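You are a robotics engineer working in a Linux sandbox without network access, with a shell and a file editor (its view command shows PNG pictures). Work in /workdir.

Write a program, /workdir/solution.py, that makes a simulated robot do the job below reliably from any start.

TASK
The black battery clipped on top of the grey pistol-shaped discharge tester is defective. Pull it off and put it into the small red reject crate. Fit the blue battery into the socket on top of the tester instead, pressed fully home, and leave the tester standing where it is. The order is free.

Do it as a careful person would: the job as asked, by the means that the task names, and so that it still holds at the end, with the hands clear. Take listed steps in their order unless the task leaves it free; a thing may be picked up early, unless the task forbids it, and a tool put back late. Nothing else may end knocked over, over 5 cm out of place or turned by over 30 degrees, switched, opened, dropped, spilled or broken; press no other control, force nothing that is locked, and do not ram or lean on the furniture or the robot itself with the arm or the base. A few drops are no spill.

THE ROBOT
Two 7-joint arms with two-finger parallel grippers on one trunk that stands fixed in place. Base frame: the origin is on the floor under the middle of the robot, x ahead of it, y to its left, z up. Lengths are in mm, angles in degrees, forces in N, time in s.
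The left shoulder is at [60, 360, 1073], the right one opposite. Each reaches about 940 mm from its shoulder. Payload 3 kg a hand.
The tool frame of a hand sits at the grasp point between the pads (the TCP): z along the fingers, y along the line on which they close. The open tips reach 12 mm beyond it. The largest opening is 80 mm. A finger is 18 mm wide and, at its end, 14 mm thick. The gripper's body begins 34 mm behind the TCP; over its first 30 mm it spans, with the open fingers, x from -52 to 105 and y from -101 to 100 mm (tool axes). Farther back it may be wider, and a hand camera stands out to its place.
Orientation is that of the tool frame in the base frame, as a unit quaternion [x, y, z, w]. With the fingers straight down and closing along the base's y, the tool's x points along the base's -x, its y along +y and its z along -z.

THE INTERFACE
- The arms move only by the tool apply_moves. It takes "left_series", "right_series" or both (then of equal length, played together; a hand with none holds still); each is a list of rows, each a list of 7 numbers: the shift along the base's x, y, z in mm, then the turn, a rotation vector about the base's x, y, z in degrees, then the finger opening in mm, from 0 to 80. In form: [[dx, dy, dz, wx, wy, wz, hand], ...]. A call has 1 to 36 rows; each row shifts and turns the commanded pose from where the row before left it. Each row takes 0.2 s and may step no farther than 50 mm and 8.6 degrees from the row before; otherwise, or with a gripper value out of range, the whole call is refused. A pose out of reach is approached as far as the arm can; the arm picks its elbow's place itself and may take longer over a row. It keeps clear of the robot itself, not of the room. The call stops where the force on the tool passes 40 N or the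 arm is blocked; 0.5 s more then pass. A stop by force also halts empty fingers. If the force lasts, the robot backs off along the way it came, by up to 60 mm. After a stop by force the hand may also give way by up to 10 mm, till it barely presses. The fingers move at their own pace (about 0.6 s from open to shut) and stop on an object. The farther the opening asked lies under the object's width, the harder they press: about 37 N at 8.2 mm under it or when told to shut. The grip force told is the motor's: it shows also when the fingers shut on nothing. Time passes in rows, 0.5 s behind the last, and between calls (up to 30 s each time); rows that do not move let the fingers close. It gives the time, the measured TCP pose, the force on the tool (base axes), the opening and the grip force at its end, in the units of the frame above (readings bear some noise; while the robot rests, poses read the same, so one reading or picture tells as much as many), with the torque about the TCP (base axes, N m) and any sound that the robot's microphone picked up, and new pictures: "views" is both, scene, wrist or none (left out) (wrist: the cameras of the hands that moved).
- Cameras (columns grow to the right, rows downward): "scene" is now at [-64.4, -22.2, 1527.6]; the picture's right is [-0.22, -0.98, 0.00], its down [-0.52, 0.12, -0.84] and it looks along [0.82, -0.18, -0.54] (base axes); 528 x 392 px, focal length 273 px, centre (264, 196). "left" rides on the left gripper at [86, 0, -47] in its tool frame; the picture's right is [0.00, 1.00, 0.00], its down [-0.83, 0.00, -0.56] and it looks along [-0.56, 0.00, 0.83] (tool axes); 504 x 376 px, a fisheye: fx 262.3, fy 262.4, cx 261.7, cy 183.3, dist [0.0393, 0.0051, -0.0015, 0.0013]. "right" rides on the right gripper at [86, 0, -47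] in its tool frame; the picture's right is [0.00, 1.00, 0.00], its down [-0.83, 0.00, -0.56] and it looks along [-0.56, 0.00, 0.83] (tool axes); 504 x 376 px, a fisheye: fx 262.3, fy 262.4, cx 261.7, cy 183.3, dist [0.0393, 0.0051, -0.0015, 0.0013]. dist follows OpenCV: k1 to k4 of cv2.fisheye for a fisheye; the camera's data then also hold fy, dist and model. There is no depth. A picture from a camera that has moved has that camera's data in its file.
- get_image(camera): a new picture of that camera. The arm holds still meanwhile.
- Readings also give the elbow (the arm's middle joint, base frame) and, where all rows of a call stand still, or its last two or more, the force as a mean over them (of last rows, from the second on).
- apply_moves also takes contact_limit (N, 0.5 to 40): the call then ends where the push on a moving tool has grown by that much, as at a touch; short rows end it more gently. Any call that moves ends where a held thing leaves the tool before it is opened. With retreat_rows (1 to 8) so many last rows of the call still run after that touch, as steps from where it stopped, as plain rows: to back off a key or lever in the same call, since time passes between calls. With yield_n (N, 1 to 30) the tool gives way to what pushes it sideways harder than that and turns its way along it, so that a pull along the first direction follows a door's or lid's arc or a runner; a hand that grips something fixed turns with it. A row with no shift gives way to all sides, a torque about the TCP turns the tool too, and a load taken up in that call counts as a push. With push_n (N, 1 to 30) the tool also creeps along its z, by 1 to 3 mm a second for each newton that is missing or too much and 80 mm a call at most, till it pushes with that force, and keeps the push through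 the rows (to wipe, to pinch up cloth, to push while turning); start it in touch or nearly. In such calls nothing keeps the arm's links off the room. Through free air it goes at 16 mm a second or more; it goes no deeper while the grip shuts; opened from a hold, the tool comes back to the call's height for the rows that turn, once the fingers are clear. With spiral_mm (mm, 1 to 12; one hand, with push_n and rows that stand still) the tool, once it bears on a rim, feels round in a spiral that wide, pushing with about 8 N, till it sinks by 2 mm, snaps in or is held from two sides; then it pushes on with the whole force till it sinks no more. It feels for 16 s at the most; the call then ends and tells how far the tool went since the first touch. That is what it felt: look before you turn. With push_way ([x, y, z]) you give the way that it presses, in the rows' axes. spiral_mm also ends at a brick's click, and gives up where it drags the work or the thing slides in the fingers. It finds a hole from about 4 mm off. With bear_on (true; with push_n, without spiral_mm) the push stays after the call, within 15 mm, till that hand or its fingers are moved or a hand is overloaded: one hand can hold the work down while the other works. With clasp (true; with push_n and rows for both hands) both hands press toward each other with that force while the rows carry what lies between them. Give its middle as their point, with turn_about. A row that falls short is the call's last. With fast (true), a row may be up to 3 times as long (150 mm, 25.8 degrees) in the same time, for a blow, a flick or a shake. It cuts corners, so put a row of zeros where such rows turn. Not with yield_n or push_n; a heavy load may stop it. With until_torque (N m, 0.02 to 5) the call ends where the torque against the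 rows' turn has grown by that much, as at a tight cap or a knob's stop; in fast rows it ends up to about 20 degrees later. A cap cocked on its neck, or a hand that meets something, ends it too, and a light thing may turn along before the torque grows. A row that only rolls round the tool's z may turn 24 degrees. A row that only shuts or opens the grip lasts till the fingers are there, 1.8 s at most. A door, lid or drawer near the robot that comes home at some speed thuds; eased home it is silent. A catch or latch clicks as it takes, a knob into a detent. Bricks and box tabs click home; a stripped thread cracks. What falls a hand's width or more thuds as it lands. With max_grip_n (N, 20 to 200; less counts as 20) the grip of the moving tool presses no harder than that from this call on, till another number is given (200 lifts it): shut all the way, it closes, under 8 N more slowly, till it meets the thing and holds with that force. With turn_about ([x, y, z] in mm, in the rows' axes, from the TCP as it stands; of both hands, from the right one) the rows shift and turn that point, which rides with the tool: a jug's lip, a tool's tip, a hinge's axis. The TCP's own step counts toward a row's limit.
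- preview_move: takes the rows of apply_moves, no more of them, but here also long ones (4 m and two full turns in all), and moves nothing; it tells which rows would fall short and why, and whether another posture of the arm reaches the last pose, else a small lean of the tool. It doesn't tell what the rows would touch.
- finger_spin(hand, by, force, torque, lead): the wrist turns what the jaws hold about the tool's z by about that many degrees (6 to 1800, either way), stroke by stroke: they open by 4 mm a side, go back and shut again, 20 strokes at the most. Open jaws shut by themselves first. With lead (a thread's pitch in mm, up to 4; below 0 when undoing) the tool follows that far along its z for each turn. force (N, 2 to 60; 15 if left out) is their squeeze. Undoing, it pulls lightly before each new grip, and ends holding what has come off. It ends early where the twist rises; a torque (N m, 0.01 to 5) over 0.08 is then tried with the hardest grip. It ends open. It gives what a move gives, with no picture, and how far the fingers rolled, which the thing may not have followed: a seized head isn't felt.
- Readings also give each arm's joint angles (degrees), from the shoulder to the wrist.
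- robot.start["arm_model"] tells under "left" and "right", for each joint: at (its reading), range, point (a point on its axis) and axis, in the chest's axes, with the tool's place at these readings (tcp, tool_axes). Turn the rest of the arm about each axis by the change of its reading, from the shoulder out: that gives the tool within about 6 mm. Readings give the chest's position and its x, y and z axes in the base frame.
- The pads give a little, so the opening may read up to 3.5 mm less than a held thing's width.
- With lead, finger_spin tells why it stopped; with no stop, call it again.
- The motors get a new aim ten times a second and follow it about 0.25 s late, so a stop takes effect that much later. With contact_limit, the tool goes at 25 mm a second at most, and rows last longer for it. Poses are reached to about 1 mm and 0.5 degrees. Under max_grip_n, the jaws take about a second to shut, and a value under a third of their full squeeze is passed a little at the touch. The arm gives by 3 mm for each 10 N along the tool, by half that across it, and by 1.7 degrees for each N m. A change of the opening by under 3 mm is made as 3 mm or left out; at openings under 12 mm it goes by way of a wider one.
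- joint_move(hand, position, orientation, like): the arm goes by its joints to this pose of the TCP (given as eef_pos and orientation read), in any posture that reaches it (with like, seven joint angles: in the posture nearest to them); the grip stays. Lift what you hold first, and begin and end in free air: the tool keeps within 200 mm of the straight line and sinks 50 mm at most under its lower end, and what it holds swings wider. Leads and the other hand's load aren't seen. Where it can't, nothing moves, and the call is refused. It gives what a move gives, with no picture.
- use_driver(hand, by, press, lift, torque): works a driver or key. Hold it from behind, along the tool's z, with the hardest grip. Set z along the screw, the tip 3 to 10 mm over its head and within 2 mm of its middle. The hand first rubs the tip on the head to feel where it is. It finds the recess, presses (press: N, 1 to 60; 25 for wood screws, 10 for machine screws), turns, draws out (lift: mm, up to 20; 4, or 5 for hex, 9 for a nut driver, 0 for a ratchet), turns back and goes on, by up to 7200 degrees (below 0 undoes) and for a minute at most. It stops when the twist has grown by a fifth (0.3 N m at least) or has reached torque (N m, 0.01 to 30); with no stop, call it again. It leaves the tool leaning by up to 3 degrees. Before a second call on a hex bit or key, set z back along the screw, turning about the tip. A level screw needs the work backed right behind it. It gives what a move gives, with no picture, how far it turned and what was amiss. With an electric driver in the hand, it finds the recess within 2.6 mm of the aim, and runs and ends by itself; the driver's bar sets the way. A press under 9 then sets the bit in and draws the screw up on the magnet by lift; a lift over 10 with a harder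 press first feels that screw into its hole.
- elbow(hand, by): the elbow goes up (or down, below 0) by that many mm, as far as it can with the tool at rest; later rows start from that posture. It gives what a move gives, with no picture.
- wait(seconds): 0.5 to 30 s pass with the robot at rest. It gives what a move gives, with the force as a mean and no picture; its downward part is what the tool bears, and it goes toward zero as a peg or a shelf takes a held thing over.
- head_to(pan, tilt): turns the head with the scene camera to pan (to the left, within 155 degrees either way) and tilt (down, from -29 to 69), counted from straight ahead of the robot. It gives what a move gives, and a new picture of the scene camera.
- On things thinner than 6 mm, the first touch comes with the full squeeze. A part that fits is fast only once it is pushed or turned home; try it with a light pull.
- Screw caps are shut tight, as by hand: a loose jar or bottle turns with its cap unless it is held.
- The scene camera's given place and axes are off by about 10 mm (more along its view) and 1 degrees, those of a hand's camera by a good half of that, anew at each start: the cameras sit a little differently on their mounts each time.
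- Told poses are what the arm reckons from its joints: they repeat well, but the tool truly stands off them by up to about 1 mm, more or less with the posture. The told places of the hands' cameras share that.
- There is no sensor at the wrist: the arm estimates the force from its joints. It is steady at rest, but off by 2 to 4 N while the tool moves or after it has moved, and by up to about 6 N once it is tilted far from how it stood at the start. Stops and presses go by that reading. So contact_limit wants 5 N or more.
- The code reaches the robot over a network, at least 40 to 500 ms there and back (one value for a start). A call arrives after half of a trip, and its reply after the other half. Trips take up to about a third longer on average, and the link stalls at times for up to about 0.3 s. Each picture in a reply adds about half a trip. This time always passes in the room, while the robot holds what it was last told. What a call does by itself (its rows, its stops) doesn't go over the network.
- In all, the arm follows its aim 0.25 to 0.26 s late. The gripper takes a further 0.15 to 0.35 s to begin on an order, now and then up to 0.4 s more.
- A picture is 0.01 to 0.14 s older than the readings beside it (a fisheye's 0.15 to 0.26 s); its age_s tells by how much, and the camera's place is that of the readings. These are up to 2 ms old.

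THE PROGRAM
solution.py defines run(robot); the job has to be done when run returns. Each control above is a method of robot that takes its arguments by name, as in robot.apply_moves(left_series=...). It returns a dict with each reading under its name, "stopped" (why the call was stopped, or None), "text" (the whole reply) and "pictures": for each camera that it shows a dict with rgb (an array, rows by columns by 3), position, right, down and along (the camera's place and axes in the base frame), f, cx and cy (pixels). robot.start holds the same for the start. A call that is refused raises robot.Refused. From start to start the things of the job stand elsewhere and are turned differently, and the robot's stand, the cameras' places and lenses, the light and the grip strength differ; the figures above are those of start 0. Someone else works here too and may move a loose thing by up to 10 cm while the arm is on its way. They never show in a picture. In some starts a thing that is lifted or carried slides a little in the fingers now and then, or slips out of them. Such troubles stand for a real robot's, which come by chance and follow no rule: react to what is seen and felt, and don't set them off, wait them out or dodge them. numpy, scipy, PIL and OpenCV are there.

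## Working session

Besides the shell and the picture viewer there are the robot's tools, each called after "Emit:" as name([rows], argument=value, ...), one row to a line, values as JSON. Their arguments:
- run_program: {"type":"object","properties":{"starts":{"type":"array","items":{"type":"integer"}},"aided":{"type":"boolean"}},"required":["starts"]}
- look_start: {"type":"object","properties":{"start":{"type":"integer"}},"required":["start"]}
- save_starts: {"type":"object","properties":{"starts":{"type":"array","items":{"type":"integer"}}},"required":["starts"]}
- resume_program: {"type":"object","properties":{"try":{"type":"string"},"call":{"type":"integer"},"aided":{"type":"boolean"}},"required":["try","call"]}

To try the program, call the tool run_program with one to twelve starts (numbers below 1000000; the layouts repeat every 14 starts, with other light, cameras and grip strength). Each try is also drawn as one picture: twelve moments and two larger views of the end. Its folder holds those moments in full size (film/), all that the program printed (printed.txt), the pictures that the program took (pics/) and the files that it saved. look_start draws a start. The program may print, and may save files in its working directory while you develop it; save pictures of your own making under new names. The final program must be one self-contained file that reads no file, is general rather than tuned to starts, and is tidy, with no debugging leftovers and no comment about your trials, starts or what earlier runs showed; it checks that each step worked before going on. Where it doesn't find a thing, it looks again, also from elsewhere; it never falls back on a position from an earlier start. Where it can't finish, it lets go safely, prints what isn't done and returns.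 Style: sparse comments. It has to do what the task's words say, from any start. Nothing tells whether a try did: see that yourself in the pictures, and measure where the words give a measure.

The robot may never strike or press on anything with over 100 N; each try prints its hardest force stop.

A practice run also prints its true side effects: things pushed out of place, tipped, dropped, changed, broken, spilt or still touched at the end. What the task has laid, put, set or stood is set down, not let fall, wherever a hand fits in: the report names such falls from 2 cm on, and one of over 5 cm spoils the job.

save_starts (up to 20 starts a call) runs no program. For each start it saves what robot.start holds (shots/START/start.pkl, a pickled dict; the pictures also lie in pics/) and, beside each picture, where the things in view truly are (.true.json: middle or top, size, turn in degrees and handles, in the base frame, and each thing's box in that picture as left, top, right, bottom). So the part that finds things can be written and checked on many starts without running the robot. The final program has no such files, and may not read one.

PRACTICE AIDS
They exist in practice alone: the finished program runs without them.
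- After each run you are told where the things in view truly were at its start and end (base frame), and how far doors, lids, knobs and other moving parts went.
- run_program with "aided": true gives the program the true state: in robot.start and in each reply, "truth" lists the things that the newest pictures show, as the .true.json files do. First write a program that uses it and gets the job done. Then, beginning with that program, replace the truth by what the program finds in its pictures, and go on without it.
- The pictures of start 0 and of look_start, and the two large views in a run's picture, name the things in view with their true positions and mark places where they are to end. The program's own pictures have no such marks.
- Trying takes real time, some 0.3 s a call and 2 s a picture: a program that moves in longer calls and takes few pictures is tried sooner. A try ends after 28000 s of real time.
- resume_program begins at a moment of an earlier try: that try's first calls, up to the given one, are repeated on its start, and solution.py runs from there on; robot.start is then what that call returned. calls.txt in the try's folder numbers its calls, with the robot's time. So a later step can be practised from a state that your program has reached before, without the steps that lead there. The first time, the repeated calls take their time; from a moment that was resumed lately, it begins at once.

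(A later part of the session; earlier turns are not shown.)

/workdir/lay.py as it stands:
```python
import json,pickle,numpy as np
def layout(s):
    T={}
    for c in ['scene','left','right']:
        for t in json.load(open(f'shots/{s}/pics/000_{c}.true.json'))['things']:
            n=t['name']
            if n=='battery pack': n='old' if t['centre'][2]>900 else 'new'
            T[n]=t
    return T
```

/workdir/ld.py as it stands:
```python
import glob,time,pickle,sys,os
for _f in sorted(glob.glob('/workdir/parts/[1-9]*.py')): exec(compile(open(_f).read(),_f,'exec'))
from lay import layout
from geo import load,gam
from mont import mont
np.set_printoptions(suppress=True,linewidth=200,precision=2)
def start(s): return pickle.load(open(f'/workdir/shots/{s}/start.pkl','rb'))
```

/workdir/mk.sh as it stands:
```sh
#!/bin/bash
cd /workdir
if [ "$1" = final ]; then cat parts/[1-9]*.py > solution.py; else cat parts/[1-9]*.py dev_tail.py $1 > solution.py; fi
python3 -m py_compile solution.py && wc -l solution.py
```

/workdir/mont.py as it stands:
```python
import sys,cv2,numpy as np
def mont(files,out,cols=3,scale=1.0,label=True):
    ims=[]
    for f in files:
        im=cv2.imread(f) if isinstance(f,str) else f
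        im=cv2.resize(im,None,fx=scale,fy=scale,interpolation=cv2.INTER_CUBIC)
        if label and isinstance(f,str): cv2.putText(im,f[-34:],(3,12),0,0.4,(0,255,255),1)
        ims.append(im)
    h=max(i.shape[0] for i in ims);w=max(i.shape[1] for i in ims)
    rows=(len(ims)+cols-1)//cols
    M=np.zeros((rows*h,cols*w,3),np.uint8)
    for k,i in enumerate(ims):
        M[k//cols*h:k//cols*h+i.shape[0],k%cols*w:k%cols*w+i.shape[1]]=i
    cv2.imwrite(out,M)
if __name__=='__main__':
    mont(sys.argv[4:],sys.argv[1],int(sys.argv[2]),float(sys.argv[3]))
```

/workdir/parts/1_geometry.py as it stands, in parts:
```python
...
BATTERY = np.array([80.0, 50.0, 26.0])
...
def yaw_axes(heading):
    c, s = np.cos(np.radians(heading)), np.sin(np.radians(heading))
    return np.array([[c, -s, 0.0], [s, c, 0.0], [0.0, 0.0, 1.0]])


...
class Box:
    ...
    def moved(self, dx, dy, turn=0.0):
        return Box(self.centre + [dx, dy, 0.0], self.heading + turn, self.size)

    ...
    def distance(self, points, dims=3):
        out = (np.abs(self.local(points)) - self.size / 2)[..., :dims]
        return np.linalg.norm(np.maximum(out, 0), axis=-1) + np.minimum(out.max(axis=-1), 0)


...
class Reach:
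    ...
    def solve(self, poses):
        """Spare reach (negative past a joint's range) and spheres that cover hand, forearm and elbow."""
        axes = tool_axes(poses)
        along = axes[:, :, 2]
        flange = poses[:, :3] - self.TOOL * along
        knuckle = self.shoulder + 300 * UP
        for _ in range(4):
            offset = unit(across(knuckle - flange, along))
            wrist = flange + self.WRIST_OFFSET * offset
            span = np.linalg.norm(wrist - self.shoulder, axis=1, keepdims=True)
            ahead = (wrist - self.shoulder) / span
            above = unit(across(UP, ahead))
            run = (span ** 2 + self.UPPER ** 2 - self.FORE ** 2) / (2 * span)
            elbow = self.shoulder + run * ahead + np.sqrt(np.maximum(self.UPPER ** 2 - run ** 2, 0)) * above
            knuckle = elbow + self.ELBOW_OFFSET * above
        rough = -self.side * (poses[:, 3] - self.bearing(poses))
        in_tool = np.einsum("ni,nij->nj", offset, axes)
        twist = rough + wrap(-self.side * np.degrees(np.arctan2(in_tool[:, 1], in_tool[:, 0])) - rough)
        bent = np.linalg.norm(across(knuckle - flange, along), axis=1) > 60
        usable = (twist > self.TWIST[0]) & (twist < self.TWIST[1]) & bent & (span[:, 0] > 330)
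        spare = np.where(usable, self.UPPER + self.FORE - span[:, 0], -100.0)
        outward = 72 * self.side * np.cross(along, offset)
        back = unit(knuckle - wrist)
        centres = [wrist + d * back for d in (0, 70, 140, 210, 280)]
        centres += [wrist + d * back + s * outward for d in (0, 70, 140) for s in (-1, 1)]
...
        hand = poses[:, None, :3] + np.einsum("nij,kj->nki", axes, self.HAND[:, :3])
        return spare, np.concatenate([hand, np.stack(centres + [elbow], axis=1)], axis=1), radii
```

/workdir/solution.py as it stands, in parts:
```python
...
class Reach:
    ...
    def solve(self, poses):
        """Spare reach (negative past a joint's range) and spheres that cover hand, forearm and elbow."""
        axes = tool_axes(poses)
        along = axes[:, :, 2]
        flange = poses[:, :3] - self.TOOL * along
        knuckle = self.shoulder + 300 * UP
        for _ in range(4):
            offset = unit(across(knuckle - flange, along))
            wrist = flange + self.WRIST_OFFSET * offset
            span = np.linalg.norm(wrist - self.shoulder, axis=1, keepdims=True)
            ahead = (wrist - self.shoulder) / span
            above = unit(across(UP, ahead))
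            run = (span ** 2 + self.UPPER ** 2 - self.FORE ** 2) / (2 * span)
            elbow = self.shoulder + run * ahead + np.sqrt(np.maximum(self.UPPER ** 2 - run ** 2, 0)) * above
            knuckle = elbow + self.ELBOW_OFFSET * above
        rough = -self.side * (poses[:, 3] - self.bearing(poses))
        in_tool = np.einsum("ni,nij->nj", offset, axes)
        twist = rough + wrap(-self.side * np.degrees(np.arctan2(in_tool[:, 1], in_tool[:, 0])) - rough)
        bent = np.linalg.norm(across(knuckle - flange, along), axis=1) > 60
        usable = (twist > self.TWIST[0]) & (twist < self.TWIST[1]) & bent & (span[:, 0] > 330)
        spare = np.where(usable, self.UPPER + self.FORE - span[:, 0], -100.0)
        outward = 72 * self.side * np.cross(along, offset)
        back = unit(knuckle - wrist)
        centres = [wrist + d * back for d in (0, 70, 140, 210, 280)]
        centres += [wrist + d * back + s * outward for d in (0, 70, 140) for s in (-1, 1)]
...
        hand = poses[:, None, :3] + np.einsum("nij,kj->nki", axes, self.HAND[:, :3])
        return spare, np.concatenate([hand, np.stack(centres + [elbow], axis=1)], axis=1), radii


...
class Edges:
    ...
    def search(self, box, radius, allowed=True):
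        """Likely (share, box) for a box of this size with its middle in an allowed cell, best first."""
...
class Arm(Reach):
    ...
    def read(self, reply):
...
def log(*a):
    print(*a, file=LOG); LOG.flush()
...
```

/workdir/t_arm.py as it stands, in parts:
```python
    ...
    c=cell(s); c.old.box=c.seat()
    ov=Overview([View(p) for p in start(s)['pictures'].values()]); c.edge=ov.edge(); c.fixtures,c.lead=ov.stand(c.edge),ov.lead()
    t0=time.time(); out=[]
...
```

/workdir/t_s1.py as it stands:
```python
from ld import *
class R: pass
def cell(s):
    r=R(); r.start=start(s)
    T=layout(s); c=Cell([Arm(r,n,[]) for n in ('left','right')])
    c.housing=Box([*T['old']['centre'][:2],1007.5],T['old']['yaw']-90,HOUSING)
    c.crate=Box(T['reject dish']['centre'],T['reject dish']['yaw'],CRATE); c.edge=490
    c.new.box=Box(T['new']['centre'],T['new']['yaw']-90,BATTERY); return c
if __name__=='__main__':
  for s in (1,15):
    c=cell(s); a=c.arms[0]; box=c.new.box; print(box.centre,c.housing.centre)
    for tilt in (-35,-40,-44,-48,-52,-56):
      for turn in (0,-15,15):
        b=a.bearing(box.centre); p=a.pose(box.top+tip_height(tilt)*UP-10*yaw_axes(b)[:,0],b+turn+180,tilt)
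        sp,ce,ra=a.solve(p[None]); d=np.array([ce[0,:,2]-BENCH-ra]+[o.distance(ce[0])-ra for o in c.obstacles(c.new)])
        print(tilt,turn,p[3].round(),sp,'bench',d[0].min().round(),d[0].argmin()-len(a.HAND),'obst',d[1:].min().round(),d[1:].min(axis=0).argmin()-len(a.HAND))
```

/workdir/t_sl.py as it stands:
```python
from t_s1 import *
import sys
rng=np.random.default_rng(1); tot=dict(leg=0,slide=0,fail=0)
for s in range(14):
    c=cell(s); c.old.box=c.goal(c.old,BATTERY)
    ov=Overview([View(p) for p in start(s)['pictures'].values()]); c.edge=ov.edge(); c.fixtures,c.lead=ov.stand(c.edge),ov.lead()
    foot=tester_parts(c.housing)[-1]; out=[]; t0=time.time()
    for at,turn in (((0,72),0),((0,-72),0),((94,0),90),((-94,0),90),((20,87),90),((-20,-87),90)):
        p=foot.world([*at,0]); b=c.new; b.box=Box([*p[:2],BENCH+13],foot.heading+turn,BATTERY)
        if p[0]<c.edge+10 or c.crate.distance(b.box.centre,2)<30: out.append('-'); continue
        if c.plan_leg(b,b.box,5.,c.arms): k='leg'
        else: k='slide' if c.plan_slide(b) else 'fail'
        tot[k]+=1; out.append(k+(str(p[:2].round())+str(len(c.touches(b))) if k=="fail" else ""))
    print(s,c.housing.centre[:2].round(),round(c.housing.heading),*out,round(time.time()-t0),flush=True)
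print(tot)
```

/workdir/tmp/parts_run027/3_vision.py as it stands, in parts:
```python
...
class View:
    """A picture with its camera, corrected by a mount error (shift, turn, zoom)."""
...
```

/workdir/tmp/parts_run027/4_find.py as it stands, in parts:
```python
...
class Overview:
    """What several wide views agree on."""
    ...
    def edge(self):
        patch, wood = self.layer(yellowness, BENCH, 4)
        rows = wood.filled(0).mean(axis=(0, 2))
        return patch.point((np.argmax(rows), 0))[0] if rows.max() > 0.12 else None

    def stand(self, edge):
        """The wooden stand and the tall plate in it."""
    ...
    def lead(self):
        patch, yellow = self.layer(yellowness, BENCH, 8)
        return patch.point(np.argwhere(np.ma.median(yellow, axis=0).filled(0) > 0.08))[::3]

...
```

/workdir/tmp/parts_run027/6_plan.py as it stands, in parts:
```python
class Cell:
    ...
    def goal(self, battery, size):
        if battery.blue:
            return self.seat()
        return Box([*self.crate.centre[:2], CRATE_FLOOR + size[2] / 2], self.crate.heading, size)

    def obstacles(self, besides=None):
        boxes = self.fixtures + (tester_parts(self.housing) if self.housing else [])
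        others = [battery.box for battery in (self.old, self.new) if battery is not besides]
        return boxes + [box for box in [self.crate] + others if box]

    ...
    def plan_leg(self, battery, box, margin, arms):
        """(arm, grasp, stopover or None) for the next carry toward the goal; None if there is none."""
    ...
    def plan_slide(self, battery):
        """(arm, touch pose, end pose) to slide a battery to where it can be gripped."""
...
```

```bash
cd /workdir && cat > t_mov2.py <<'EOF'
from t_s1 import *
tot=dict(leg=0,slide=0,fail=0)
for s in range(14):
    c=cell(s); c.old.box=c.goal(c.old,BATTERY); b=c.new; b0=b.box
    ov=Overview([View(p) for p in start(s)['pictures'].values()]); c.edge=ov.edge(); c.fixtures,c.lead=ov.stand(c.edge),ov.lead()
    out=[]; t0=time.time()
    for r,ang in itertools.product((60,100),range(0,360,45)):
        b.box=b0.moved(*(r*yaw_axes(ang)[:2,0])); p=b.box.centre
        if p[0]<c.edge+30 or min(o.distance(p) for o in c.obstacles(b))<45: continue
        if c.plan_leg(b,b.box,5.,c.arms): k='leg'
        else: k='slide' if c.plan_slide(b) else 'fail'
        tot[k]+=1; out.append(k[0]+(str(p[:2].round())+f'{min(np.linalg.norm(p-a.shoulder) for a in c.arms):.0f}' if k=='fail' else ''))
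    print(s,b0.centre[:2].round(),*out,round(time.time()-t0),flush=True)
print(tot)
EOF
python3 t_mov2.py; grep -h -B3 -A0 -E "SETBACK the (blue|black) battery has been moved" runs/*/log.txt | grep -c see_battery
```

```text
0 [867.  66.] s s l l l l s s f[967.  66.]988 s s l l l s f[938.  -5.]982 8
1 [ 834. -121.] f[ 894. -121.]906 f[876. -79.]902 s s s s f[ 834. -181.]836 f[ 876. -163.]879 f[ 934. -121.]943 f[905. -50.]936 s s s f[ 834. -221.]828 f[ 905. -192.]900 12
2 [827. -85.] s s l l l l l f[927. -85.]946 s l l l l 5
3 [723. 144.] l l l l l l l l l l l l l l l 5
4 [684. -17.] l l l l l l l l l l l l l l l l 2
5 [842. 231.] l l l l l l l l l l l l l l l l 2
6 [649.  58.] l l l l l l l l l l l 2
7 [ 579. -122.] l l l l l l l l l l l l l l l 2
8 [551. 147.] l l l l l l l l l l l l 2
9 [843.  23.] s s l l l l s s f[943.  23.]980 s l l l s s f[914. -48.]945 8
10 [694. 185.] l l l l l l l l l l l l l l l l 11
11 [616. -64.] l l l l l l l l l l l l l l l l 2
12 [ 615. -186.] l l l l l l l l l l l l l l l 2
13 [506. 222.] l l l l l l l l l l 1
{'leg': 165, 'slide': 24, 'fail': 13}
2
```

```bash
cd /workdir && cp solution.py tmp/sol_keep.py && sed -i 's/\[75\] \* 5, \[84, 52\] \* 3/[68] * 5, [52, 52] * 3/' solution.py && sed -i 's/for s in range(14):/import sys\nfor s in [int(a) for a in sys.argv[1:]] or range(14):/' t_mov2.py && python3 t_mov2.py 0 1 2 9; cp tmp/sol_keep.py solution.py; sed -i 's/\[75\] \* 5, \[84, 52\] \* 3/[75] * 5, [84, 20] * 3/' solution.py; python3 t_mov2.py 0 1 2 9; python3 t_arm.py | cut -c1-230; cp tmp/sol_keep.py solution.py; python3 - <<'EOF'
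import glob,re,numpy as np
for f in sorted(glob.glob('runs/*/log.txt')):
    last={}; L=open(f).read().split('\n')
    for l in L:
        if re.search(r'^ *(slide|topple|fit|reject|set_aside)',l): last={}
        m=re.search(r'see_battery (\w+) Box\(\[([^\]]*)\] (\S+)\)',l)
        if m:
            p=np.array(m.group(2).split(),float)
            if m.group(1) in last and np.linalg.norm((p-last[m.group(1)])[:2])>25: print(f[5:-8],m.group(1),last[m.group(1)][:2].round(),(p-last[m.group(1)])[:2].round())
            last[m.group(1)]=p
EOF
```

```text
0 [867.  66.] s s l l l l s s f[967.  66.]988 s s l l l s f[938.  -5.]982 8
1 [ 834. -121.] f[ 894. -121.]906 f[876. -79.]902 s s s s f[ 834. -181.]836 f[ 876. -163.]879 f[ 934. -121.]943 f[905. -50.]936 s s s f[ 834. -221.]828 f[ 905. -192.]900 12
2 [827. -85.] s s l l l l l f[927. -85.]946 s l l l l 5
9 [843.  23.] s s l l l l s s f[943.  23.]980 s l l l s s f[914. -48.]945 8
{'leg': 23, 'slide': 24, 'fail': 13}
0 [867.  66.] s s l l l l s s f[967.  66.]988 s s l l l s f[938.  -5.]982 8
1 [ 834. -121.] f[ 894. -121.]906 f[876. -79.]902 s s s s f[ 834. -181.]836 f[ 876. -163.]879 f[ 934. -121.]943 f[905. -50.]936 s s s f[ 834. -221.]828 f[ 905. -192.]900 12
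2 [827. -85.] s s l l l l l f[927. -85.]946 s l l l l 5
9 [843.  23.] s s l l l l s s f[943.  23.]980 s l l l s s f[914. -48.]945 8
{'leg': 23, 'slide': 24, 'fail': 13}
0 black l -4/20(t123 f295 b346) 11/20(t271 f106 b101) | slide l [867 66 841 -20 30](t128 f114 b92)[782 97 841 -20 30](t153 f161 b92) | blue l -64/20(t159 f146 b130) -4/20(t123 f295 b346)
1 black r -14/0(t148 f160 b395) 41/0(t128 f122 b149) | slide l [ 821 -113 841 -212 -46](t30 f71 b37)[ 711 -44 841 -212 -30](t85 f76 b92) | blue l -128/20(t62 f141 b153) -14/26(t116 f294 b323)
2 black r -26/25(t117 f146 b321) -38/25(t393 f103 b110) | blue r 136/-30(t56 f151 b83) 154/-30(t110 f149 b314)
3 black r 72/25(t138 f51 b371) 56/25(t304 f106 b101) | blue r 77/25(t154 f147 b115) 72/25(t135 f59 b370)
4 black l -40/30(t109 f279 b320) -56/30(t345 f120 b133) | blue r -25/10(t20 f184 b125) -40/10(t135 f139 b374)
5 black l -67/30(t116 f214 b343) -16/30(t300 f126 b145) | blue l -7/25(t166 f95 b89) -67/25(t123 f205 b323)
6 black r -19/20(t123 f198 b346) -45/20(t8 f119 b109) stop | black l -45/10(t28 f121 b134) -52/10(t205 f119 b146) | blue r 125/-20(t88 f169 b121) 161/-20(t123 f198 b346)
7 black l -14/10(t135 f361 b376) -14/10(t112 f115 b136) | blue l -85/10(t8 f267 b143) -14/10(t135 f361 b376)
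8 black r 5/20(t122 f94 b350) 0/20(t38 f249 b97) stop | black l 0/0(t104 f250 b145) 30/0(t427 f124 b149) | blue r 13/20(t181 f270 b97) 5/20(t122 f94 b350)
9 black l -38/20(t123 f304 b354) -4/20(t288 f106 b117) | blue l -68/25(t67 f148 b116) -38/25(t122 f326 b340)
10 black l -53/35(t117 f345 b312) -45/32(t350 f127 b141) | blue l -110/25(t144 f123 b153) -53/34(t122 f349 b310)
11 black r 38/30(t122 f165 b317) 19/30(t202 f106 b68) | blue r 4/25(t196 f230 b86) 38/28(t126 f165 b304)
12 black r 70/25(t135 f109 b368) 76/25(t235 f110 b112) | blue r -29/20(t148 f167 b107) 70/20(t136 f118 b373)
13 black l -51/20(t128 f242 b362) -72/20(t338 f130 b156) | blue r 31/0(t93 f281 b145) -51/0(t147 f109 b395)
015_start6 black [737. -34.] [51. 58.]
015_start7 black [811. 410.] [ 23. -60.]
016_start5 black [ 680. -205.] [ -2. -25.]
018_start100 black [ 919. -231.] [ 90. -61.]
025_start217 black [756.  -8.] [  6. 152.]
025_start217 black [679. 171.] [ 107. -148.]
025_start217 black [786.  24.] [-44. -15.]
025_start217 black [742.   9.] [-62. 161.]
027_start314 black [784.   0.] [-50.  78.]
027_start315 blue [ 579. -123.] [-66.  46.]
027_start316 black [660.  -0.] [-39.  47.]
028_start227 black [ 680. -222.] [77. 12.]
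```

```bash
cd /workdir && cat ld.py | head -20
```

```text
import glob,time,pickle,sys,os
for _f in sorted(glob.glob('/workdir/parts/[1-9]*.py')): exec(compile(open(_f).read(),_f,'exec'))
from lay import layout
from geo import load,gam
from mont import mont
np.set_printoptions(suppress=True,linewidth=200,precision=2)
def start(s): return pickle.load(open(f'/workdir/shots/{s}/start.pkl','rb'))
```

```bash
cd /workdir && P=parts/1_geometry.py; cp $P tmp/geo_keep.py && sed -i 's/\[75\] \* 5, \[84, 52\] \* 3/[68] * 5, [52, 52] * 3/' $P && python3 t_mov2.py 1 2 9; cp tmp/geo_keep.py $P; sed -i 's/\[75\] \* 5, \[84, 52\] \* 3/[75] * 5, [84, 20] * 3/' $P; python3 t_mov2.py 1 2 9; python3 t_arm.py | cut -c1-230 | grep -E "^(1|2|3|4|5|6|7|8) "; python3 t_sl.py | tail -1; cp tmp/geo_keep.py $P
```

```text
1 [ 834. -121.] f[ 894. -121.]906 f[876. -79.]902 s s s s f[ 834. -181.]836 f[ 876. -163.]879 f[ 934. -121.]943 f[905. -50.]936 s s s f[ 834. -221.]828 f[ 905. -192.]900 11
2 [827. -85.] s s l l l l l f[927. -85.]946 s l l l l 5
9 [843.  23.] s s l l l l s s f[943.  23.]980 s l l l l s f[914. -48.]945 8
{'leg': 17, 'slide': 16, 'fail': 11}
1 [ 834. -121.] f[ 894. -121.]906 f[876. -79.]902 s s s s f[ 834. -181.]836 f[ 876. -163.]879 f[ 934. -121.]943 f[905. -50.]936 s s s f[ 834. -221.]828 f[ 905. -192.]900 12
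2 [827. -85.] s s l l l l l s s l l l l 5
9 [843.  23.] s s l l l l s s f[943.  23.]980 s l l l s s f[914. -48.]945 9
{'leg': 16, 'slide': 18, 'fail': 10}
1 black r -14/0(t148 f192 b395) 41/0(t159 f122 b149) | slide l [ 821 -113 841 -212 -46](t30 f71 b37)[ 711 -44 841 -212 -30](t85 f76 b92) | blue r 52/-10(t8 f149 b152) -14/-10(t162 f180 b412)
2 black r -26/25(t117 f178 b321) -38/25(t425 f103 b110) | blue r 136/-30(t86 f151 b83) 154/-30(t110 f181 b314)
3 black r 72/25(t138 f83 b376) 56/25(t336 f106 b101) | blue r 77/25(t186 f147 b118) 72/25(t135 f91 b370)
4 black l -40/30(t109 f279 b320) -56/30(t345 f120 b145) | blue r -25/0(t39 f185 b145) -40/0(t148 f151 b395)
5 black l -67/30(t116 f214 b343) -16/30(t300 f126 b154) | blue l -7/25(t166 f95 b89) -67/25(t123 f205 b323)
6 black r -19/20(t123 f230 b346) -45/20(t29 f119 b109) stop | black l -45/10(t28 f121 b134) -52/10(t205 f119 b146) | blue r 125/20(t32 f179 b153) -19/20(t123 f230 b346)
7 black l -14/10(t135 f361 b376) -14/10(t112 f115 b136) | blue l -85/10(t40 f267 b143) -14/10(t135 f361 b376)
8 black r 5/20(t122 f126 b350) 0/20(t70 f275 b97) stop | black l 0/0(t104 f268 b145) 30/0(t427 f124 b149) | blue r 13/20(t213 f270 b97) 5/20(t122 f126 b350)
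{'leg': 14, 'slide': 38, 'fail': 32}
```

```bash
cd /workdir && grep -n "84, 52" parts/1_geometry.py && ./mk.sh final && python3 lint.py && grep -n -i -E "truth|pickle|open\(|trial|debug|TODO| # " solution.py | grep -v '^[0-9]*:|' ; grep -n "^# \|print(" solution.py; md5sum solution.py; cp -r parts tmp/parts_final1
```

```text
178:        radii = np.r_[self.HAND[:, 3], [75] * 5, [84, 52] * 3, 85]
1501 solution.py
attrs never read set()
long [] trailing []
1335:        # The crate is hardly wider than the fingers, which open fully only above its rim.
184:# The print in the middle of a battery's top, one sign a millimetre.
1476:            print(f"Setback: {setback}.")
1495:            print("Not done: the black battery is not in the reject crate.")
1497:            print("Not done: the blue battery is not pressed home on the tester.")
ffbb58286527593a4872a008494db763  solution.py
```

Emit:
run_program(starts=[404,405,406,407,408,409,410,411,412,413,414,415])

```text
start 404: the program ran to its end; ended at 285 s after 160 calls; force stops 0; side effects: none; picture: runs/029_start404/film.png
truly, at the start (base frame, mm): contact discharge gun middle [799.0, -176.0, 925.0], turned -20.0 degrees; battery pack middle [815.0, -132.0, 1063.0], turned -20.0 degrees; reject dish middle [615.0, 308.0, 815.0], turned 76.0 degrees; battery pack middle [615.0, -186.0, 813.0], turned 61.0 degrees
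truly, at the end (base frame, mm): contact discharge gun middle [797.0, -174.0, 925.0], turned -20.0 degrees; battery pack middle [615.0, 307.0, 817.0], turned -14.0 degrees; reject dish middle [615.0, 308.0, 815.0], turned 76.0 degrees; battery pack middle [813.0, -130.0, 1063.0], turned 161.0 degrees
truly, parts that move: discharge gun power switch turns from 0 (shut) to 48 (open) degrees: -0 at the start, -0 to -0 on the way, -0 at the end; discharge gun voltage dial turns from 0 (shut) to 180 (open) degrees: 0 at the start, 0 to 0 on the way, 0 at the end; contact discharge gun trigger slides from 0 (shut) to 6 (open) mm: -0 at the start, -0 to -0 on the way, -0 at the end
Setback: the black battery slipped out of the fingers.
Setback: the black battery slipped out of the fingers.

start 405: the program ran to its end; ended at 199 s after 114 calls; force stops 0; side effects: none; picture: runs/029_start405/film.png
truly, at the start (base frame, mm): contact discharge gun middle [662.0, -111.0, 925.0], turned -141.0 degrees; battery pack middle [691.0, -147.0, 1063.0], turned -141.0 degrees; reject dish middle [677.0, 443.0, 815.0], turned 108.0 degrees; battery pack middle [506.0, 222.0, 813.0], turned -59.0 degrees; discharge gun voltage dial middle [734.0, -224.0, 986.0], turned to 0.0 degrees (shut 0.0, open 180.0)
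truly, at the end (base frame, mm): contact discharge gun middle [662.0, -110.0, 925.0], turned -142.0 degrees; battery pack middle [675.0, 447.0, 817.0], turned -162.0 degrees; reject dish middle [676.0, 444.0, 815.0], turned 108.0 degrees; battery pack middle [691.0, -147.0, 1063.0], turned -141.0 degrees
truly, parts that move: discharge gun voltage dial turns from 0 (shut) to 180 (open) degrees: 0 at the start, 0 to 0 on the way, 0 at the end; discharge gun power switch turns from 0 (shut) to 48 (open) degrees: -0 at the start, -0 to -0 on the way, -0 at the end; contact discharge gun trigger slides from 0 (shut) to 6 (open) mm: -0 at the start, -0 to -0 on the way, -0 at the end

start 406: the program ran to its end; ended at 155 s after 102 calls; force stops 0; side effects: none; picture: runs/029_start406/film.png
truly, at the start (base frame, mm): contact discharge gun middle [686.0, -192.0, 925.0], turned 85.0 degrees; battery pack middle [640.0, -188.0, 1063.0], turned 85.0 degrees; reject dish middle [856.0, 258.0, 815.0], turned 11.0 degrees; battery pack middle [867.0, 66.0, 813.0], turned 26.0 degrees; discharge gun voltage dial middle [555.0, -167.0, 986.0], turned to 0.0 degrees (shut 0.0, open 180.0); discharge gun power switch middle [550.0, -202.0, 981.0], turned to -0.0 degrees (shut 0.0, open 48.0)
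truly, at the end (base frame, mm): contact discharge gun middle [686.0, -191.0, 925.0], turned 85.0 degrees; battery pack middle [852.0, 257.0, 817.0], turned 102.0 degrees; reject dish middle [855.0, 258.0, 815.0], turned 12.0 degrees; battery pack middle [640.0, -188.0, 1063.0], turned 85.0 degrees; discharge gun power switch middle [550.0, -202.0, 981.0], turned to -0.0 degrees (shut 0.0, open 48.0); discharge gun voltage dial middle [555.0, -167.0, 986.0], turned to 0.0 degrees (shut 0.0, open 180.0)
truly, parts that move: discharge gun voltage dial turns from 0 (shut) to 180 (open) degrees: 0 at the start, 0 to 0 on the way, 0 at the end; discharge gun power switch turns from 0 (shut) to 48 (open) degrees: -0 at the start, -0 to -0 on the way, -0 at the end; contact discharge gun trigger slides from 0 (shut) to 6 (open) mm: -0 at the start, -0 to -0 on the way, -0 at the end

start 407: the program ran to its end; ended at 237 s after 155 calls; force stops 0; side effects: none; picture: runs/029_start407/film.png
truly, at the start (base frame, mm): contact discharge gun middle [634.0, -212.0, 925.0], turned -104.0 degrees; battery pack middle [679.0, -223.0, 1063.0], turned -104.0 degrees; reject dish middle [587.0, 162.0, 815.0], turned 41.0 degrees; battery pack middle [834.0, -121.0, 813.0], turned 142.0 degrees
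truly, at the end (base frame, mm): contact discharge gun middle [635.0, -211.0, 925.0], turned -103.0 degrees; battery pack middle [586.0, 162.0, 817.0], turned -48.0 degrees; reject dish middle [586.0, 162.0, 815.0], turned 41.0 degrees; battery pack middle [680.0, -222.0, 1063.0], turned 76.0 degrees
truly, parts that move: contact discharge gun trigger slides from 0 (shut) to 6 (open) mm: -0 at the start, -0 to -0 on the way, -0 at the end; discharge gun power switch turns from 0 (shut) to 48 (open) degrees: -0 at the start, -0 to -0 on the way, -0 at the end; discharge gun voltage dial turns from 0 (shut) to 180 (open) degrees: 0 at the start, 0 to 0 on the way, 0 at the end

start 408: the program ran to its end; ended at 174 s after 110 calls; force stops 0; side effects: none; picture: runs/029_start408/film.png
truly, at the start (base frame, mm): contact discharge gun middle [938.0, -263.0, 925.0], turned 64.0 degrees; battery pack middle [896.0, -243.0, 1063.0], turned 64.0 degrees; reject dish middle [591.0, 234.0, 815.0], turned 142.0 degrees; battery pack middle [827.0, -85.0, 813.0], turned 46.0 degrees; discharge gun power switch middle [807.0, -223.0, 981.0], turned to -0.0 degrees (shut 0.0, open 48.0); discharge gun voltage dial middle [824.0, -193.0, 986.0], turned to 0.0 degrees (shut 0.0, open 180.0)
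truly, at the end (base frame, mm): contact discharge gun middle [938.0, -262.0, 925.0], turned 65.0 degrees; battery pack middle [591.0, 234.0, 817.0], turned 51.0 degrees; reject dish middle [591.0, 234.0, 815.0], turned 142.0 degrees; battery pack middle [896.0, -242.0, 1063.0], turned 64.0 degrees
truly, parts that move: discharge gun power switch turns from 0 (shut) to 48 (open) degrees: -0 at the start, -0 to -0 on the way, -0 at the end; discharge gun voltage dial turns from 0 (shut) to 180 (open) degrees: 0 at the start, 0 to 0 on the way, 0 at the end; contact discharge gun trigger slides from 0 (shut) to 6 (open) mm: -0 at the start, -0 to -0 on the way, -0 at the end

start 409: the program ran to its end; ended at 195 s after 131 calls; force stops 0; side effects: none; picture: runs/029_start409/film.png
truly, at the start (base frame, mm): contact discharge gun middle [849.0, -170.0, 925.0], turned 162.0 degrees; battery pack middle [835.0, -214.0, 1063.0], turned 162.0 degrees; reject dish middle [625.0, 306.0, 815.0], turned 56.0 degrees; battery pack middle [723.0, 144.0, 813.0], turned -13.0 degrees; discharge gun voltage dial middle [795.0, -292.0, 986.0], turned to 0.0 degrees (shut 0.0, open 180.0)
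truly, at the end (base frame, mm): contact discharge gun middle [848.0, -170.0, 925.0], turned 162.0 degrees; battery pack middle [627.0, 308.0, 817.0], turned 146.0 degrees; reject dish middle [625.0, 306.0, 815.0], turned 56.0 degrees; battery pack middle [834.0, -214.0, 1063.0], turned -18.0 degrees
truly, parts that move: discharge gun voltage dial turns from 0 (shut) to 180 (open) degrees: 0 at the start, 0 to 0 on the way, 0 at the end; discharge gun power switch turns from 0 (shut) to 48 (open) degrees: -0 at the start, -0 to -0 on the way, -0 at the end; contact discharge gun trigger slides from 0 (shut) to 6 (open) mm: -0 at the start, -0 to -0 on the way, -0 at the end

start 410: the program ran to its end; ended at 227 s after 113 calls; force stops 0; side effects: none; picture: runs/029_start410/film.png
truly, at the start (base frame, mm): contact discharge gun middle [676.0, -307.0, 925.0], turned 50.0 degrees; battery pack middle [640.0, -277.0, 1063.0], turned 50.0 degrees; reject dish middle [630.0, 255.0, 815.0], turned 124.0 degrees; battery pack middle [684.0, -17.0, 813.0], turned -115.0 degrees; discharge gun power switch middle [558.0, -236.0, 981.0], turned to -0.0 degrees (shut 0.0, open 48.0); discharge gun voltage dial middle [582.0, -211.0, 986.0], turned to 0.0 degrees (shut 0.0, open 180.0)
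truly, at the end (base frame, mm): contact discharge gun middle [674.0, -305.0, 925.0], turned 50.0 degrees; battery pack middle [633.0, 250.0, 817.0], turned 33.0 degrees; reject dish middle [630.0, 255.0, 815.0], turned 124.0 degrees; battery pack middle [638.0, -275.0, 1063.0], turned -130.0 degrees; discharge gun power switch middle [557.0, -235.0, 981.0], turned to -0.0 degrees (shut 0.0, open 48.0); discharge gun voltage dial middle [581.0, -209.0, 986.0], turned to 0.0 degrees (shut 0.0, open 180.0)
truly, parts that move: discharge gun power switch turns from 0 (shut) to 48 (open) degrees: -0 at the start, -0 to -0 on the way, -0 at the end; discharge gun voltage dial turns from 0 (shut) to 180 (open) degrees: 0 at the start, 0 to 0 on the way, 0 at the end; contact discharge gun trigger slides from 0 (shut) to 6 (open) mm: -0 at the start, -0 to -0 on the way, -0 at the end

start 411: the program ran to its end; ended at 727 s after 326 calls; force stops 0; side effects: none; picture: runs/029_start411/film.png
truly, at the start (base frame, mm): contact discharge gun middle [667.0, -172.0, 925.0], turned -157.0 degrees; battery pack middle [686.0, -215.0, 1063.0], turned -157.0 degrees; reject dish middle [544.0, 348.0, 815.0], turned 164.0 degrees; battery pack middle [842.0, 231.0, 813.0], turned 83.0 degrees; discharge gun voltage dial middle [708.0, -300.0, 986.0], turned to 0.0 degrees (shut 0.0, open 180.0)
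truly, at the end (base frame, mm): contact discharge gun middle [671.0, -170.0, 925.0], turned -157.0 degrees; battery pack middle [902.0, -99.0, 825.0], turned 99.0 degrees; reject dish middle [544.0, 348.0, 815.0], turned 164.0 degrees; battery pack middle [842.0, 231.0, 813.0], turned 83.0 degrees
truly, parts that move: discharge gun voltage dial turns from 0 (shut) to 180 (open) degrees: 0 at the start, 0 to 0 on the way, 0 at the end; discharge gun power switch turns from 0 (shut) to 48 (open) degrees: -0 at the start, -0 to -0 on the way, -0 at the end; contact discharge gun trigger slides from 0 (shut) to 6 (open) mm: -0 at the start, -0 to -0 on the way, -0 at the end
Setback: the black battery slipped out of the fingers.
Setback: the black battery is out of reach.
Setback: the black battery is out of reach.
Setback: the black battery is out of reach.
Setback: the black battery is out of reach.
Setback: the black battery is out of reach.
Setback: the black battery is out of reach.
Setback: the black battery is out of reach.
Setback: the black battery is out of reach.
Setback: the black battery is out of reach.
Setback: the black battery is out of reach.
Setback: the black battery is out of reach.
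Setback: the black battery is out of reach.
Setback: the black battery is out of reach.
Setback: the black battery is out of reach.
Setback: the black battery is out of reach.
Not done: the black battery is not in the reject crate.
Not done: the blue battery is not pressed home on the tester.

start 412: the program ran to its end; ended at 253 s after 150 calls; force stops 0; side effects: none; picture: runs/029_start412/film.png
truly, at the start (base frame, mm): contact discharge gun middle [787.0, -157.0, 925.0], turned -109.0 degrees; battery pack middle [831.0, -172.0, 1063.0], turned -109.0 degrees; reject dish middle [699.0, 200.0, 815.0], turned -52.0 degrees; battery pack middle [649.0, 58.0, 813.0], turned -145.0 degrees
truly, at the end (base frame, mm): contact discharge gun middle [787.0, -157.0, 925.0], turned -109.0 degrees; battery pack middle [697.0, 201.0, 817.0], turned -143.0 degrees; reject dish middle [699.0, 199.0, 815.0], turned -52.0 degrees; battery pack middle [831.0, -173.0, 1063.0], turned -110.0 degrees
truly, parts that move: discharge gun voltage dial turns from 0 (shut) to 180 (open) degrees: 0 at the start, 0 to 0 on the way, 0 at the end; discharge gun power switch turns from 0 (shut) to 48 (open) degrees: -0 at the start, -0 to -0 on the way, -0 at the end; contact discharge gun trigger slides from 0 (shut) to 6 (open) mm: -0 at the start, -0 to -0 on the way, -0 at the end

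start 413: the program ran to its end; ended at 208 s after 108 calls; force stops 0; side effects: none; picture: runs/029_start413/film.png
truly, at the start (base frame, mm): contact discharge gun middle [695.0, 47.0, 925.0], turned -104.0 degrees; battery pack middle [740.0, 36.0, 1063.0], turned -104.0 degrees; reject dish middle [831.0, 351.0, 815.0], turned 166.0 degrees; battery pack middle [579.0, -122.0, 813.0], turned -175.0 degrees
truly, at the end (base frame, mm): contact discharge gun middle [696.0, 46.0, 925.0], turned -103.0 degrees; battery pack middle [827.0, 352.0, 817.0], turned -103.0 degrees; reject dish middle [831.0, 351.0, 815.0], turned 166.0 degrees; battery pack middle [741.0, 36.0, 1063.0], turned -104.0 degrees
truly, parts that move: discharge gun voltage dial turns from 0 (shut) to 180 (open) degrees: 0 at the start, 0 to 0 on the way, 0 at the end; discharge gun power switch turns from 0 (shut) to 48 (open) degrees: -0 at the start, -0 to -0 on the way, -0 at the end

start 414: the program ran to its end; ended at 252 s after 142 calls; force stops 0; side effects: none; picture: runs/029_start414/film.png
truly, at the start (base frame, mm): contact discharge gun middle [797.0, -142.0, 925.0], turned -85.0 degrees; battery pack middle [843.0, -138.0, 1063.0], turned -85.0 degrees; reject dish middle [591.0, 421.0, 815.0], turned 30.0 degrees; battery pack middle [551.0, 147.0, 813.0], turned 103.0 degrees; contact discharge gun trigger middle [834.0, -139.0, 936.0], slid to -0.0 (shut 0.0, open 6.0)
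truly, at the end (base frame, mm): contact discharge gun middle [798.0, -141.0, 925.0], turned -85.0 degrees; battery pack middle [586.0, 418.0, 817.0], turned -60.0 degrees; reject dish middle [591.0, 421.0, 815.0], turned 30.0 degrees; battery pack middle [844.0, -137.0, 1063.0], turned 95.0 degrees
truly, parts that move: contact discharge gun trigger slides from 0 (shut) to 6 (open) mm: -0 at the start, -0 to -0 on the way, -0 at the end; discharge gun voltage dial turns from 0 (shut) to 180 (open) degrees: 0 at the start, 0 to 0 on the way, 0 at the end; discharge gun power switch turns from 0 (shut) to 48 (open) degrees: -0 at the start, -0 to -0 on the way, -0 at the end

start 415: the program ran to its end; ended at 204 s after 124 calls; force stops 0; side effects: none; picture: runs/029_start415/film.png
truly, at the start (base frame, mm): contact discharge gun middle [706.0, -179.0, 925.0], turned 52.0 degrees; battery pack middle [669.0, -151.0, 1063.0], turned 52.0 degrees; reject dish middle [626.0, 374.0, 815.0], turned -4.0 degrees; battery pack middle [843.0, 23.0, 813.0], turned -158.0 degrees; discharge gun power switch middle [586.0, -114.0, 981.0], turned to -0.0 degrees (shut 0.0, open 48.0); discharge gun voltage dial middle [609.0, -87.0, 986.0], turned to 0.0 degrees (shut 0.0, open 180.0)
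truly, at the end (base frame, mm): contact discharge gun middle [705.0, -179.0, 925.0], turned 53.0 degrees; battery pack middle [624.0, 374.0, 817.0], turned 86.0 degrees; reject dish middle [626.0, 374.0, 815.0], turned -4.0 degrees; battery pack middle [668.0, -151.0, 1063.0], turned -126.0 degrees
truly, parts that move: discharge gun power switch turns from 0 (shut) to 48 (open) degrees: -0 at the start, -0 to -0 on the way, -0 at the end; discharge gun voltage dial turns from 0 (shut) to 180 (open) degrees: 0 at the start, 0 to 0 on the way, 0 at the end; contact discharge gun trigger slides from 0 (shut) to 6 (open) mm: -0 at the start, -0 to -0 on the way, -0 at the end
Setback: the black battery slipped out of the fingers.
```

View /workdir/runs/029_start411/film.png

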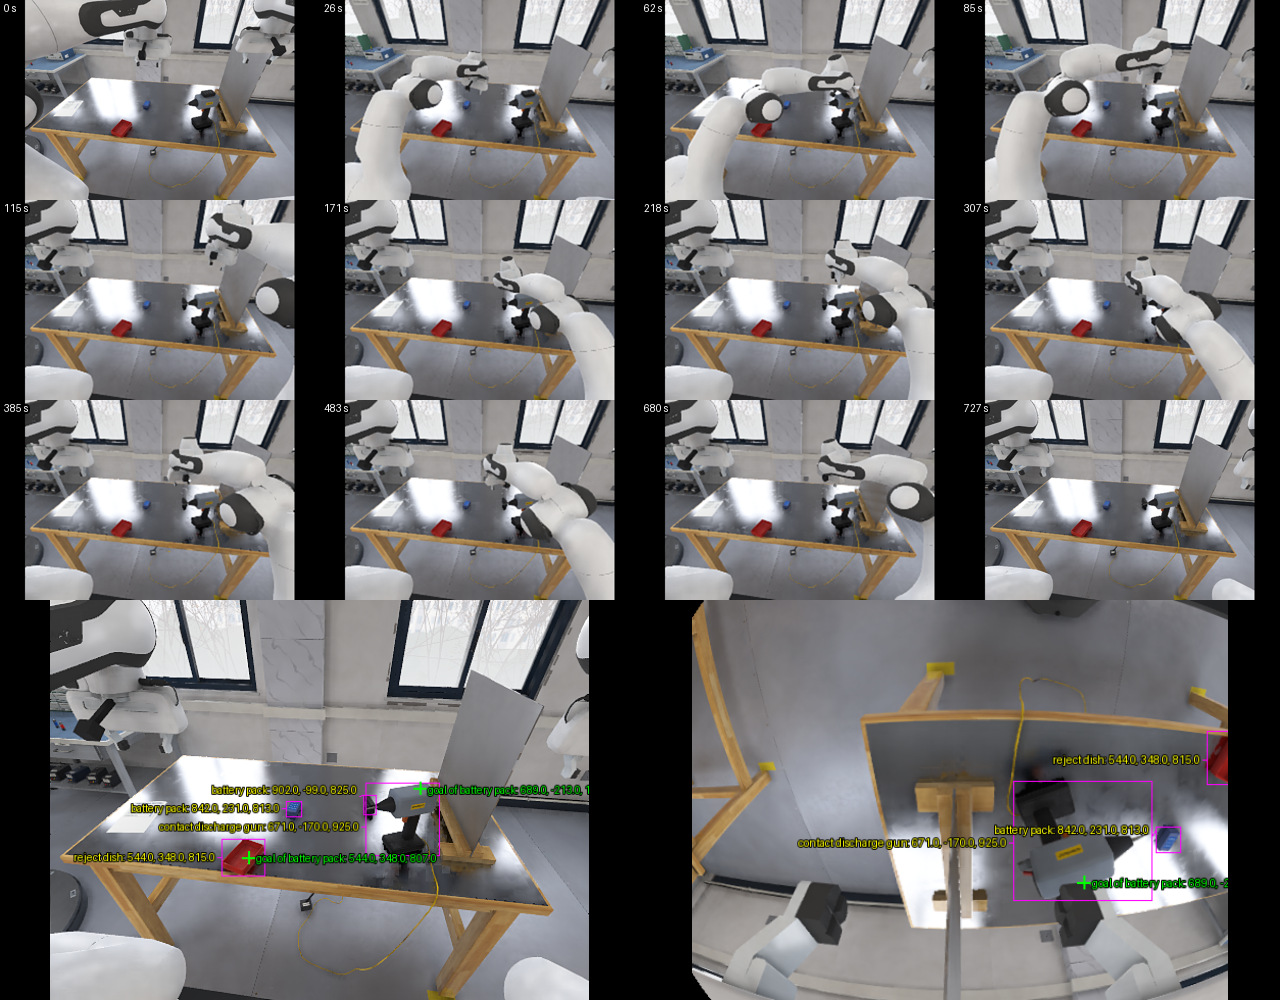

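```bash
cd /workdir && cp solution.py tmp/solution_final1.py; python3 - <<'EOF'
import glob,re,numpy as np
for f in sorted(glob.glob('runs/*/log.txt')):
    L=open(f).read().split('\n'); pos=None; drop=None; fake=False
    for l in L:
        m=re.search(r'#\d+ t\S+ [lr] n\d+ \[([^\]]*)\]',l)
        if m: prev=pos; pos=np.array(m.group(1).split(),float)
        if 'FAKE DROP' in l: fake=True
        m=re.search(r'SETBACK the (\w+) battery slipped',l)
        if m: drop=(m.group(1),pos,fake,prev); fake=False
        m=re.search(r'(pick|slide|topple) \w+ (\w+) \[([^\]]*)\]',l)
        if m and drop and m.group(2)==drop[0]:
            p=np.array(m.group(3).split(),float)[:3]; d=(p-drop[1])[:2]
            print(f[5:-8],drop[0],'fake' if drop[2] else 'REAL',drop[1].round(),'->',d.round(),round(np.linalg.norm(d)),'' if drop[2] else f'dir {(drop[1]-drop[3]).round()}'); drop=None
EOF
```

```text
015_start1 blue REAL [687. -49. 985.] -> [26. 11.] 28 dir [-42.   1. 127.]
015_start7 black REAL [ 750.  114. 1109.] -> [35. 74.] 82 dir [12. 78.  1.]
016_start8 blue REAL [544. 144. 859.] -> [0. 0.] 0 dir [-6. -2. 27.]
016_start8 blue REAL [ 631.   34. 1000.] -> [-20.  19.] 28 dir [  94. -107.  142.]
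017_start13 black REAL [ 691.  294. 1060.] -> [ 13. -30.] 33 dir [-24. 126. -29.]
018_start102 blue REAL [699. -47. 940.] -> [-16.  29.] 33 dir [ 17. -31.  83.]
018_start104 black REAL [ 794.  -33. 1107.] -> [-2. -9.] 9 dir [-31. 137.   0.]
018_start105 blue REAL [ 568. -116. 1022.] -> [ 9. -8.] 12 dir [-11.  -1. 165.]
018_start105 blue REAL [ 576. -120.  858.] -> [7. 1.] 7 dir [-0.  3. 29.]
019_start100 blue REAL [ 883. -231. 1122.] -> [-19.  25.] 32 dir [  81. -142.    0.]
019_start100 blue REAL [740. -12. 938.] -> [-5. 15.] 16 dir [ 32. -17.  81.]
022_start114 black REAL [ 881. -236. 1107.] -> [4. 0.] 4 dir [-5.  2.  0.]
022_start114 black REAL [594.  16. 858.] -> [ -3. -14.] 15 dir [0. 5. 1.]
022_start116 black REAL [ 633. -270. 1108.] -> [ 0. -0.] 0 dir [-6.  7. 26.]
023_start210 blue REAL [814.  58. 905.] -> [29.  9.] 30 dir [-44. -27.  48.]
025_start212 black fake [ 747. -131. 1045.] -> [20. 11.] 22 
025_start212 blue fake [807. -82. 972.] -> [-12. -20.] 23 
025_start213 black fake [ 802. -204. 1108.] -> [1. 8.] 8 
025_start213 blue fake [ 642.  -11. 1039.] -> [ 1. -1.] 1 
025_start214 black fake [ 606.  -84. 1017.] -> [ 12. -19.] 23 
025_start214 blue fake [ 688. -117. 1070.] -> [ 5. 29.] 29 
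025_start214 blue REAL [694. -81. 856.] -> [ 0. -4.] 4 dir [ 1.  7. 25.]
025_start215 black fake [ 770.  -55. 1093.] -> [-10. -20.] 22 
025_start215 blue fake [ 728.  -62. 1092.] -> [-10.  13.] 16 
025_start216 black fake [ 792.   -4. 1098.] -> [39. 58.] 70 
025_start216 blue REAL [640.  18. 930.] -> [-13. -14.] 19 dir [29.  5. 72.]
025_start217 black REAL [ 738.   81. 1108.] -> [24. 61.] 65 dir [-0. 44.  0.]
025_start218 black fake [ 733.    7. 1064.] -> [-17. -54.] 56 
025_start218 black REAL [659.  -1. 838.] -> [ 1. 16.] 16 dir [  1.   0. -27.]
025_start218 black REAL [658.   1. 838.] -> [2. 8.] 8 dir [ -0.   1. -28.]
025_start218 black REAL [695.  34. 857.] -> [0. 0.] 0 dir [ 0.  0. 28.]
025_start218 black REAL [693.  34. 857.] -> [-4.  2.] 4 dir [-0. -0. 28.]
025_start219 black fake [ 734.  -26. 1108.] -> [-49. -12.] 50 
025_start219 blue fake [ 749.    6. 1055.] -> [ 0. -9.] 9 
026_start212 black fake [ 747. -131. 1044.] -> [ 11. -13.] 17 
026_start212 blue fake [818. -92. 973.] -> [-16. -25.] 29 
026_start216 black REAL [ 823.  -83. 1107.] -> [-51.   2.] 51 dir [-0. 86.  0.]
026_start216 black REAL [760.  89. 911.] -> [ -3. -41.] 41 dir [-17.  44.  59.]
026_start216 blue fake [ 678.   36. 1040.] -> [12. 19.] 22 
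026_start217 black fake [ 760.   76. 1108.] -> [-189.   67.] 200 
026_start217 black REAL [604. 225. 857.] -> [-14. -36.] 39 dir [39. 88. -1.]
026_start217 blue fake [ 676.  -69. 1095.] -> [-44.  14.] 46 
026_start217 blue REAL [643. -63. 856.] -> [-2.  3.] 4 dir [10. -8. 25.]
026_start218 black fake [ 734.    6. 1065.] -> [ 12. -48.] 50 
026_start218 blue fake [ 737.   94. 1066.] -> [ -7. -17.] 19 
026_start220 black fake [ 754.  -87. 1106.] -> [12. -7.] 14 
026_start220 blue fake [732. 132. 995.] -> [-39.  24.] 45 
026_start221 black fake [ 816.   18. 1106.] -> [23. 35.] 42 
026_start221 blue fake [ 724.  -15. 1087.] -> [-12. -20.] 23 
026_start222 black fake [ 748. -116. 1107.] -> [-44. -16.] 46 
026_start222 blue fake [ 696. -141. 1115.] -> [-9. 36.] 37 
026_start222 blue REAL [ 611. -113.  919.] -> [-11. -26.] 28 dir [18. 41. 60.]
026_start223 black fake [ 736.  -56. 1108.] -> [-24.  20.] 31 
027_start310 blue REAL [819. -85. 924.] -> [ 6. 16.] 17 dir [-2. -7. 66.]
027_start310 blue REAL [775. -68. 974.] -> [  3. -15.] 15 dir [-43.  -6. 117.]
027_start316 black REAL [635.   3. 862.] -> [ 5. -5.] 7 dir [ 14. -43.   6.]
027_start316 black REAL [683. 129. 857.] -> [-17. -63.] 65 dir [ 42. 131.  -0.]
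027_start316 blue REAL [623. 104. 858.] -> [-57.  28.] 64 dir [ 81. -40.   0.]
028_start223 black fake [ 736.  -56. 1108.] -> [-22.  15.] 27 
028_start223 blue fake [ 701.   -2. 1099.] -> [-17.  19.] 26 
028_start224 black fake [ 632. -153. 1108.] -> [ 1. -6.] 6 
028_start224 blue fake [ 656. -104. 1106.] -> [19. 38.] 42 
028_start225 black REAL [ 680. -224. 1104.] -> [0. 1.] 1 dir [ 0.  0. 25.]
028_start225 black fake [ 680.  -82. 1068.] -> [10. 12.] 16 
028_start225 blue fake [ 702. -134. 1120.] -> [14. 19.] 23 
028_start226 black fake [ 845. -215. 1107.] -> [3. 0.] 3 
028_start226 black REAL [ 843. -210. 1108.] -> [ 3. -5.] 6 dir [-6.  6. 27.]
028_start226 blue fake [ 867. -217. 1120.] -> [ 4. -2.] 5 
028_start227 black fake [ 798. -203. 1107.] -> [-30.   1.] 30 
028_start227 blue fake [691.  -3. 887.] -> [-2.  2.] 3 
028_start228 black fake [ 657. -228. 1107.] -> [28. 54.] 60 
028_start228 blue fake [ 763.  -89. 1008.] -> [-3.  0.] 3 
028_start229 black fake [ 750.  -90. 1107.] -> [-7. -4.] 8 
028_start229 blue fake [ 726.  -38. 1090.] -> [  6. -44.] 45 
028_start230 black fake [ 778.  -79. 1102.] -> [  8. 192.] 192 
028_start230 blue fake [688.  37. 945.] -> [ 0. -4.] 4 
```

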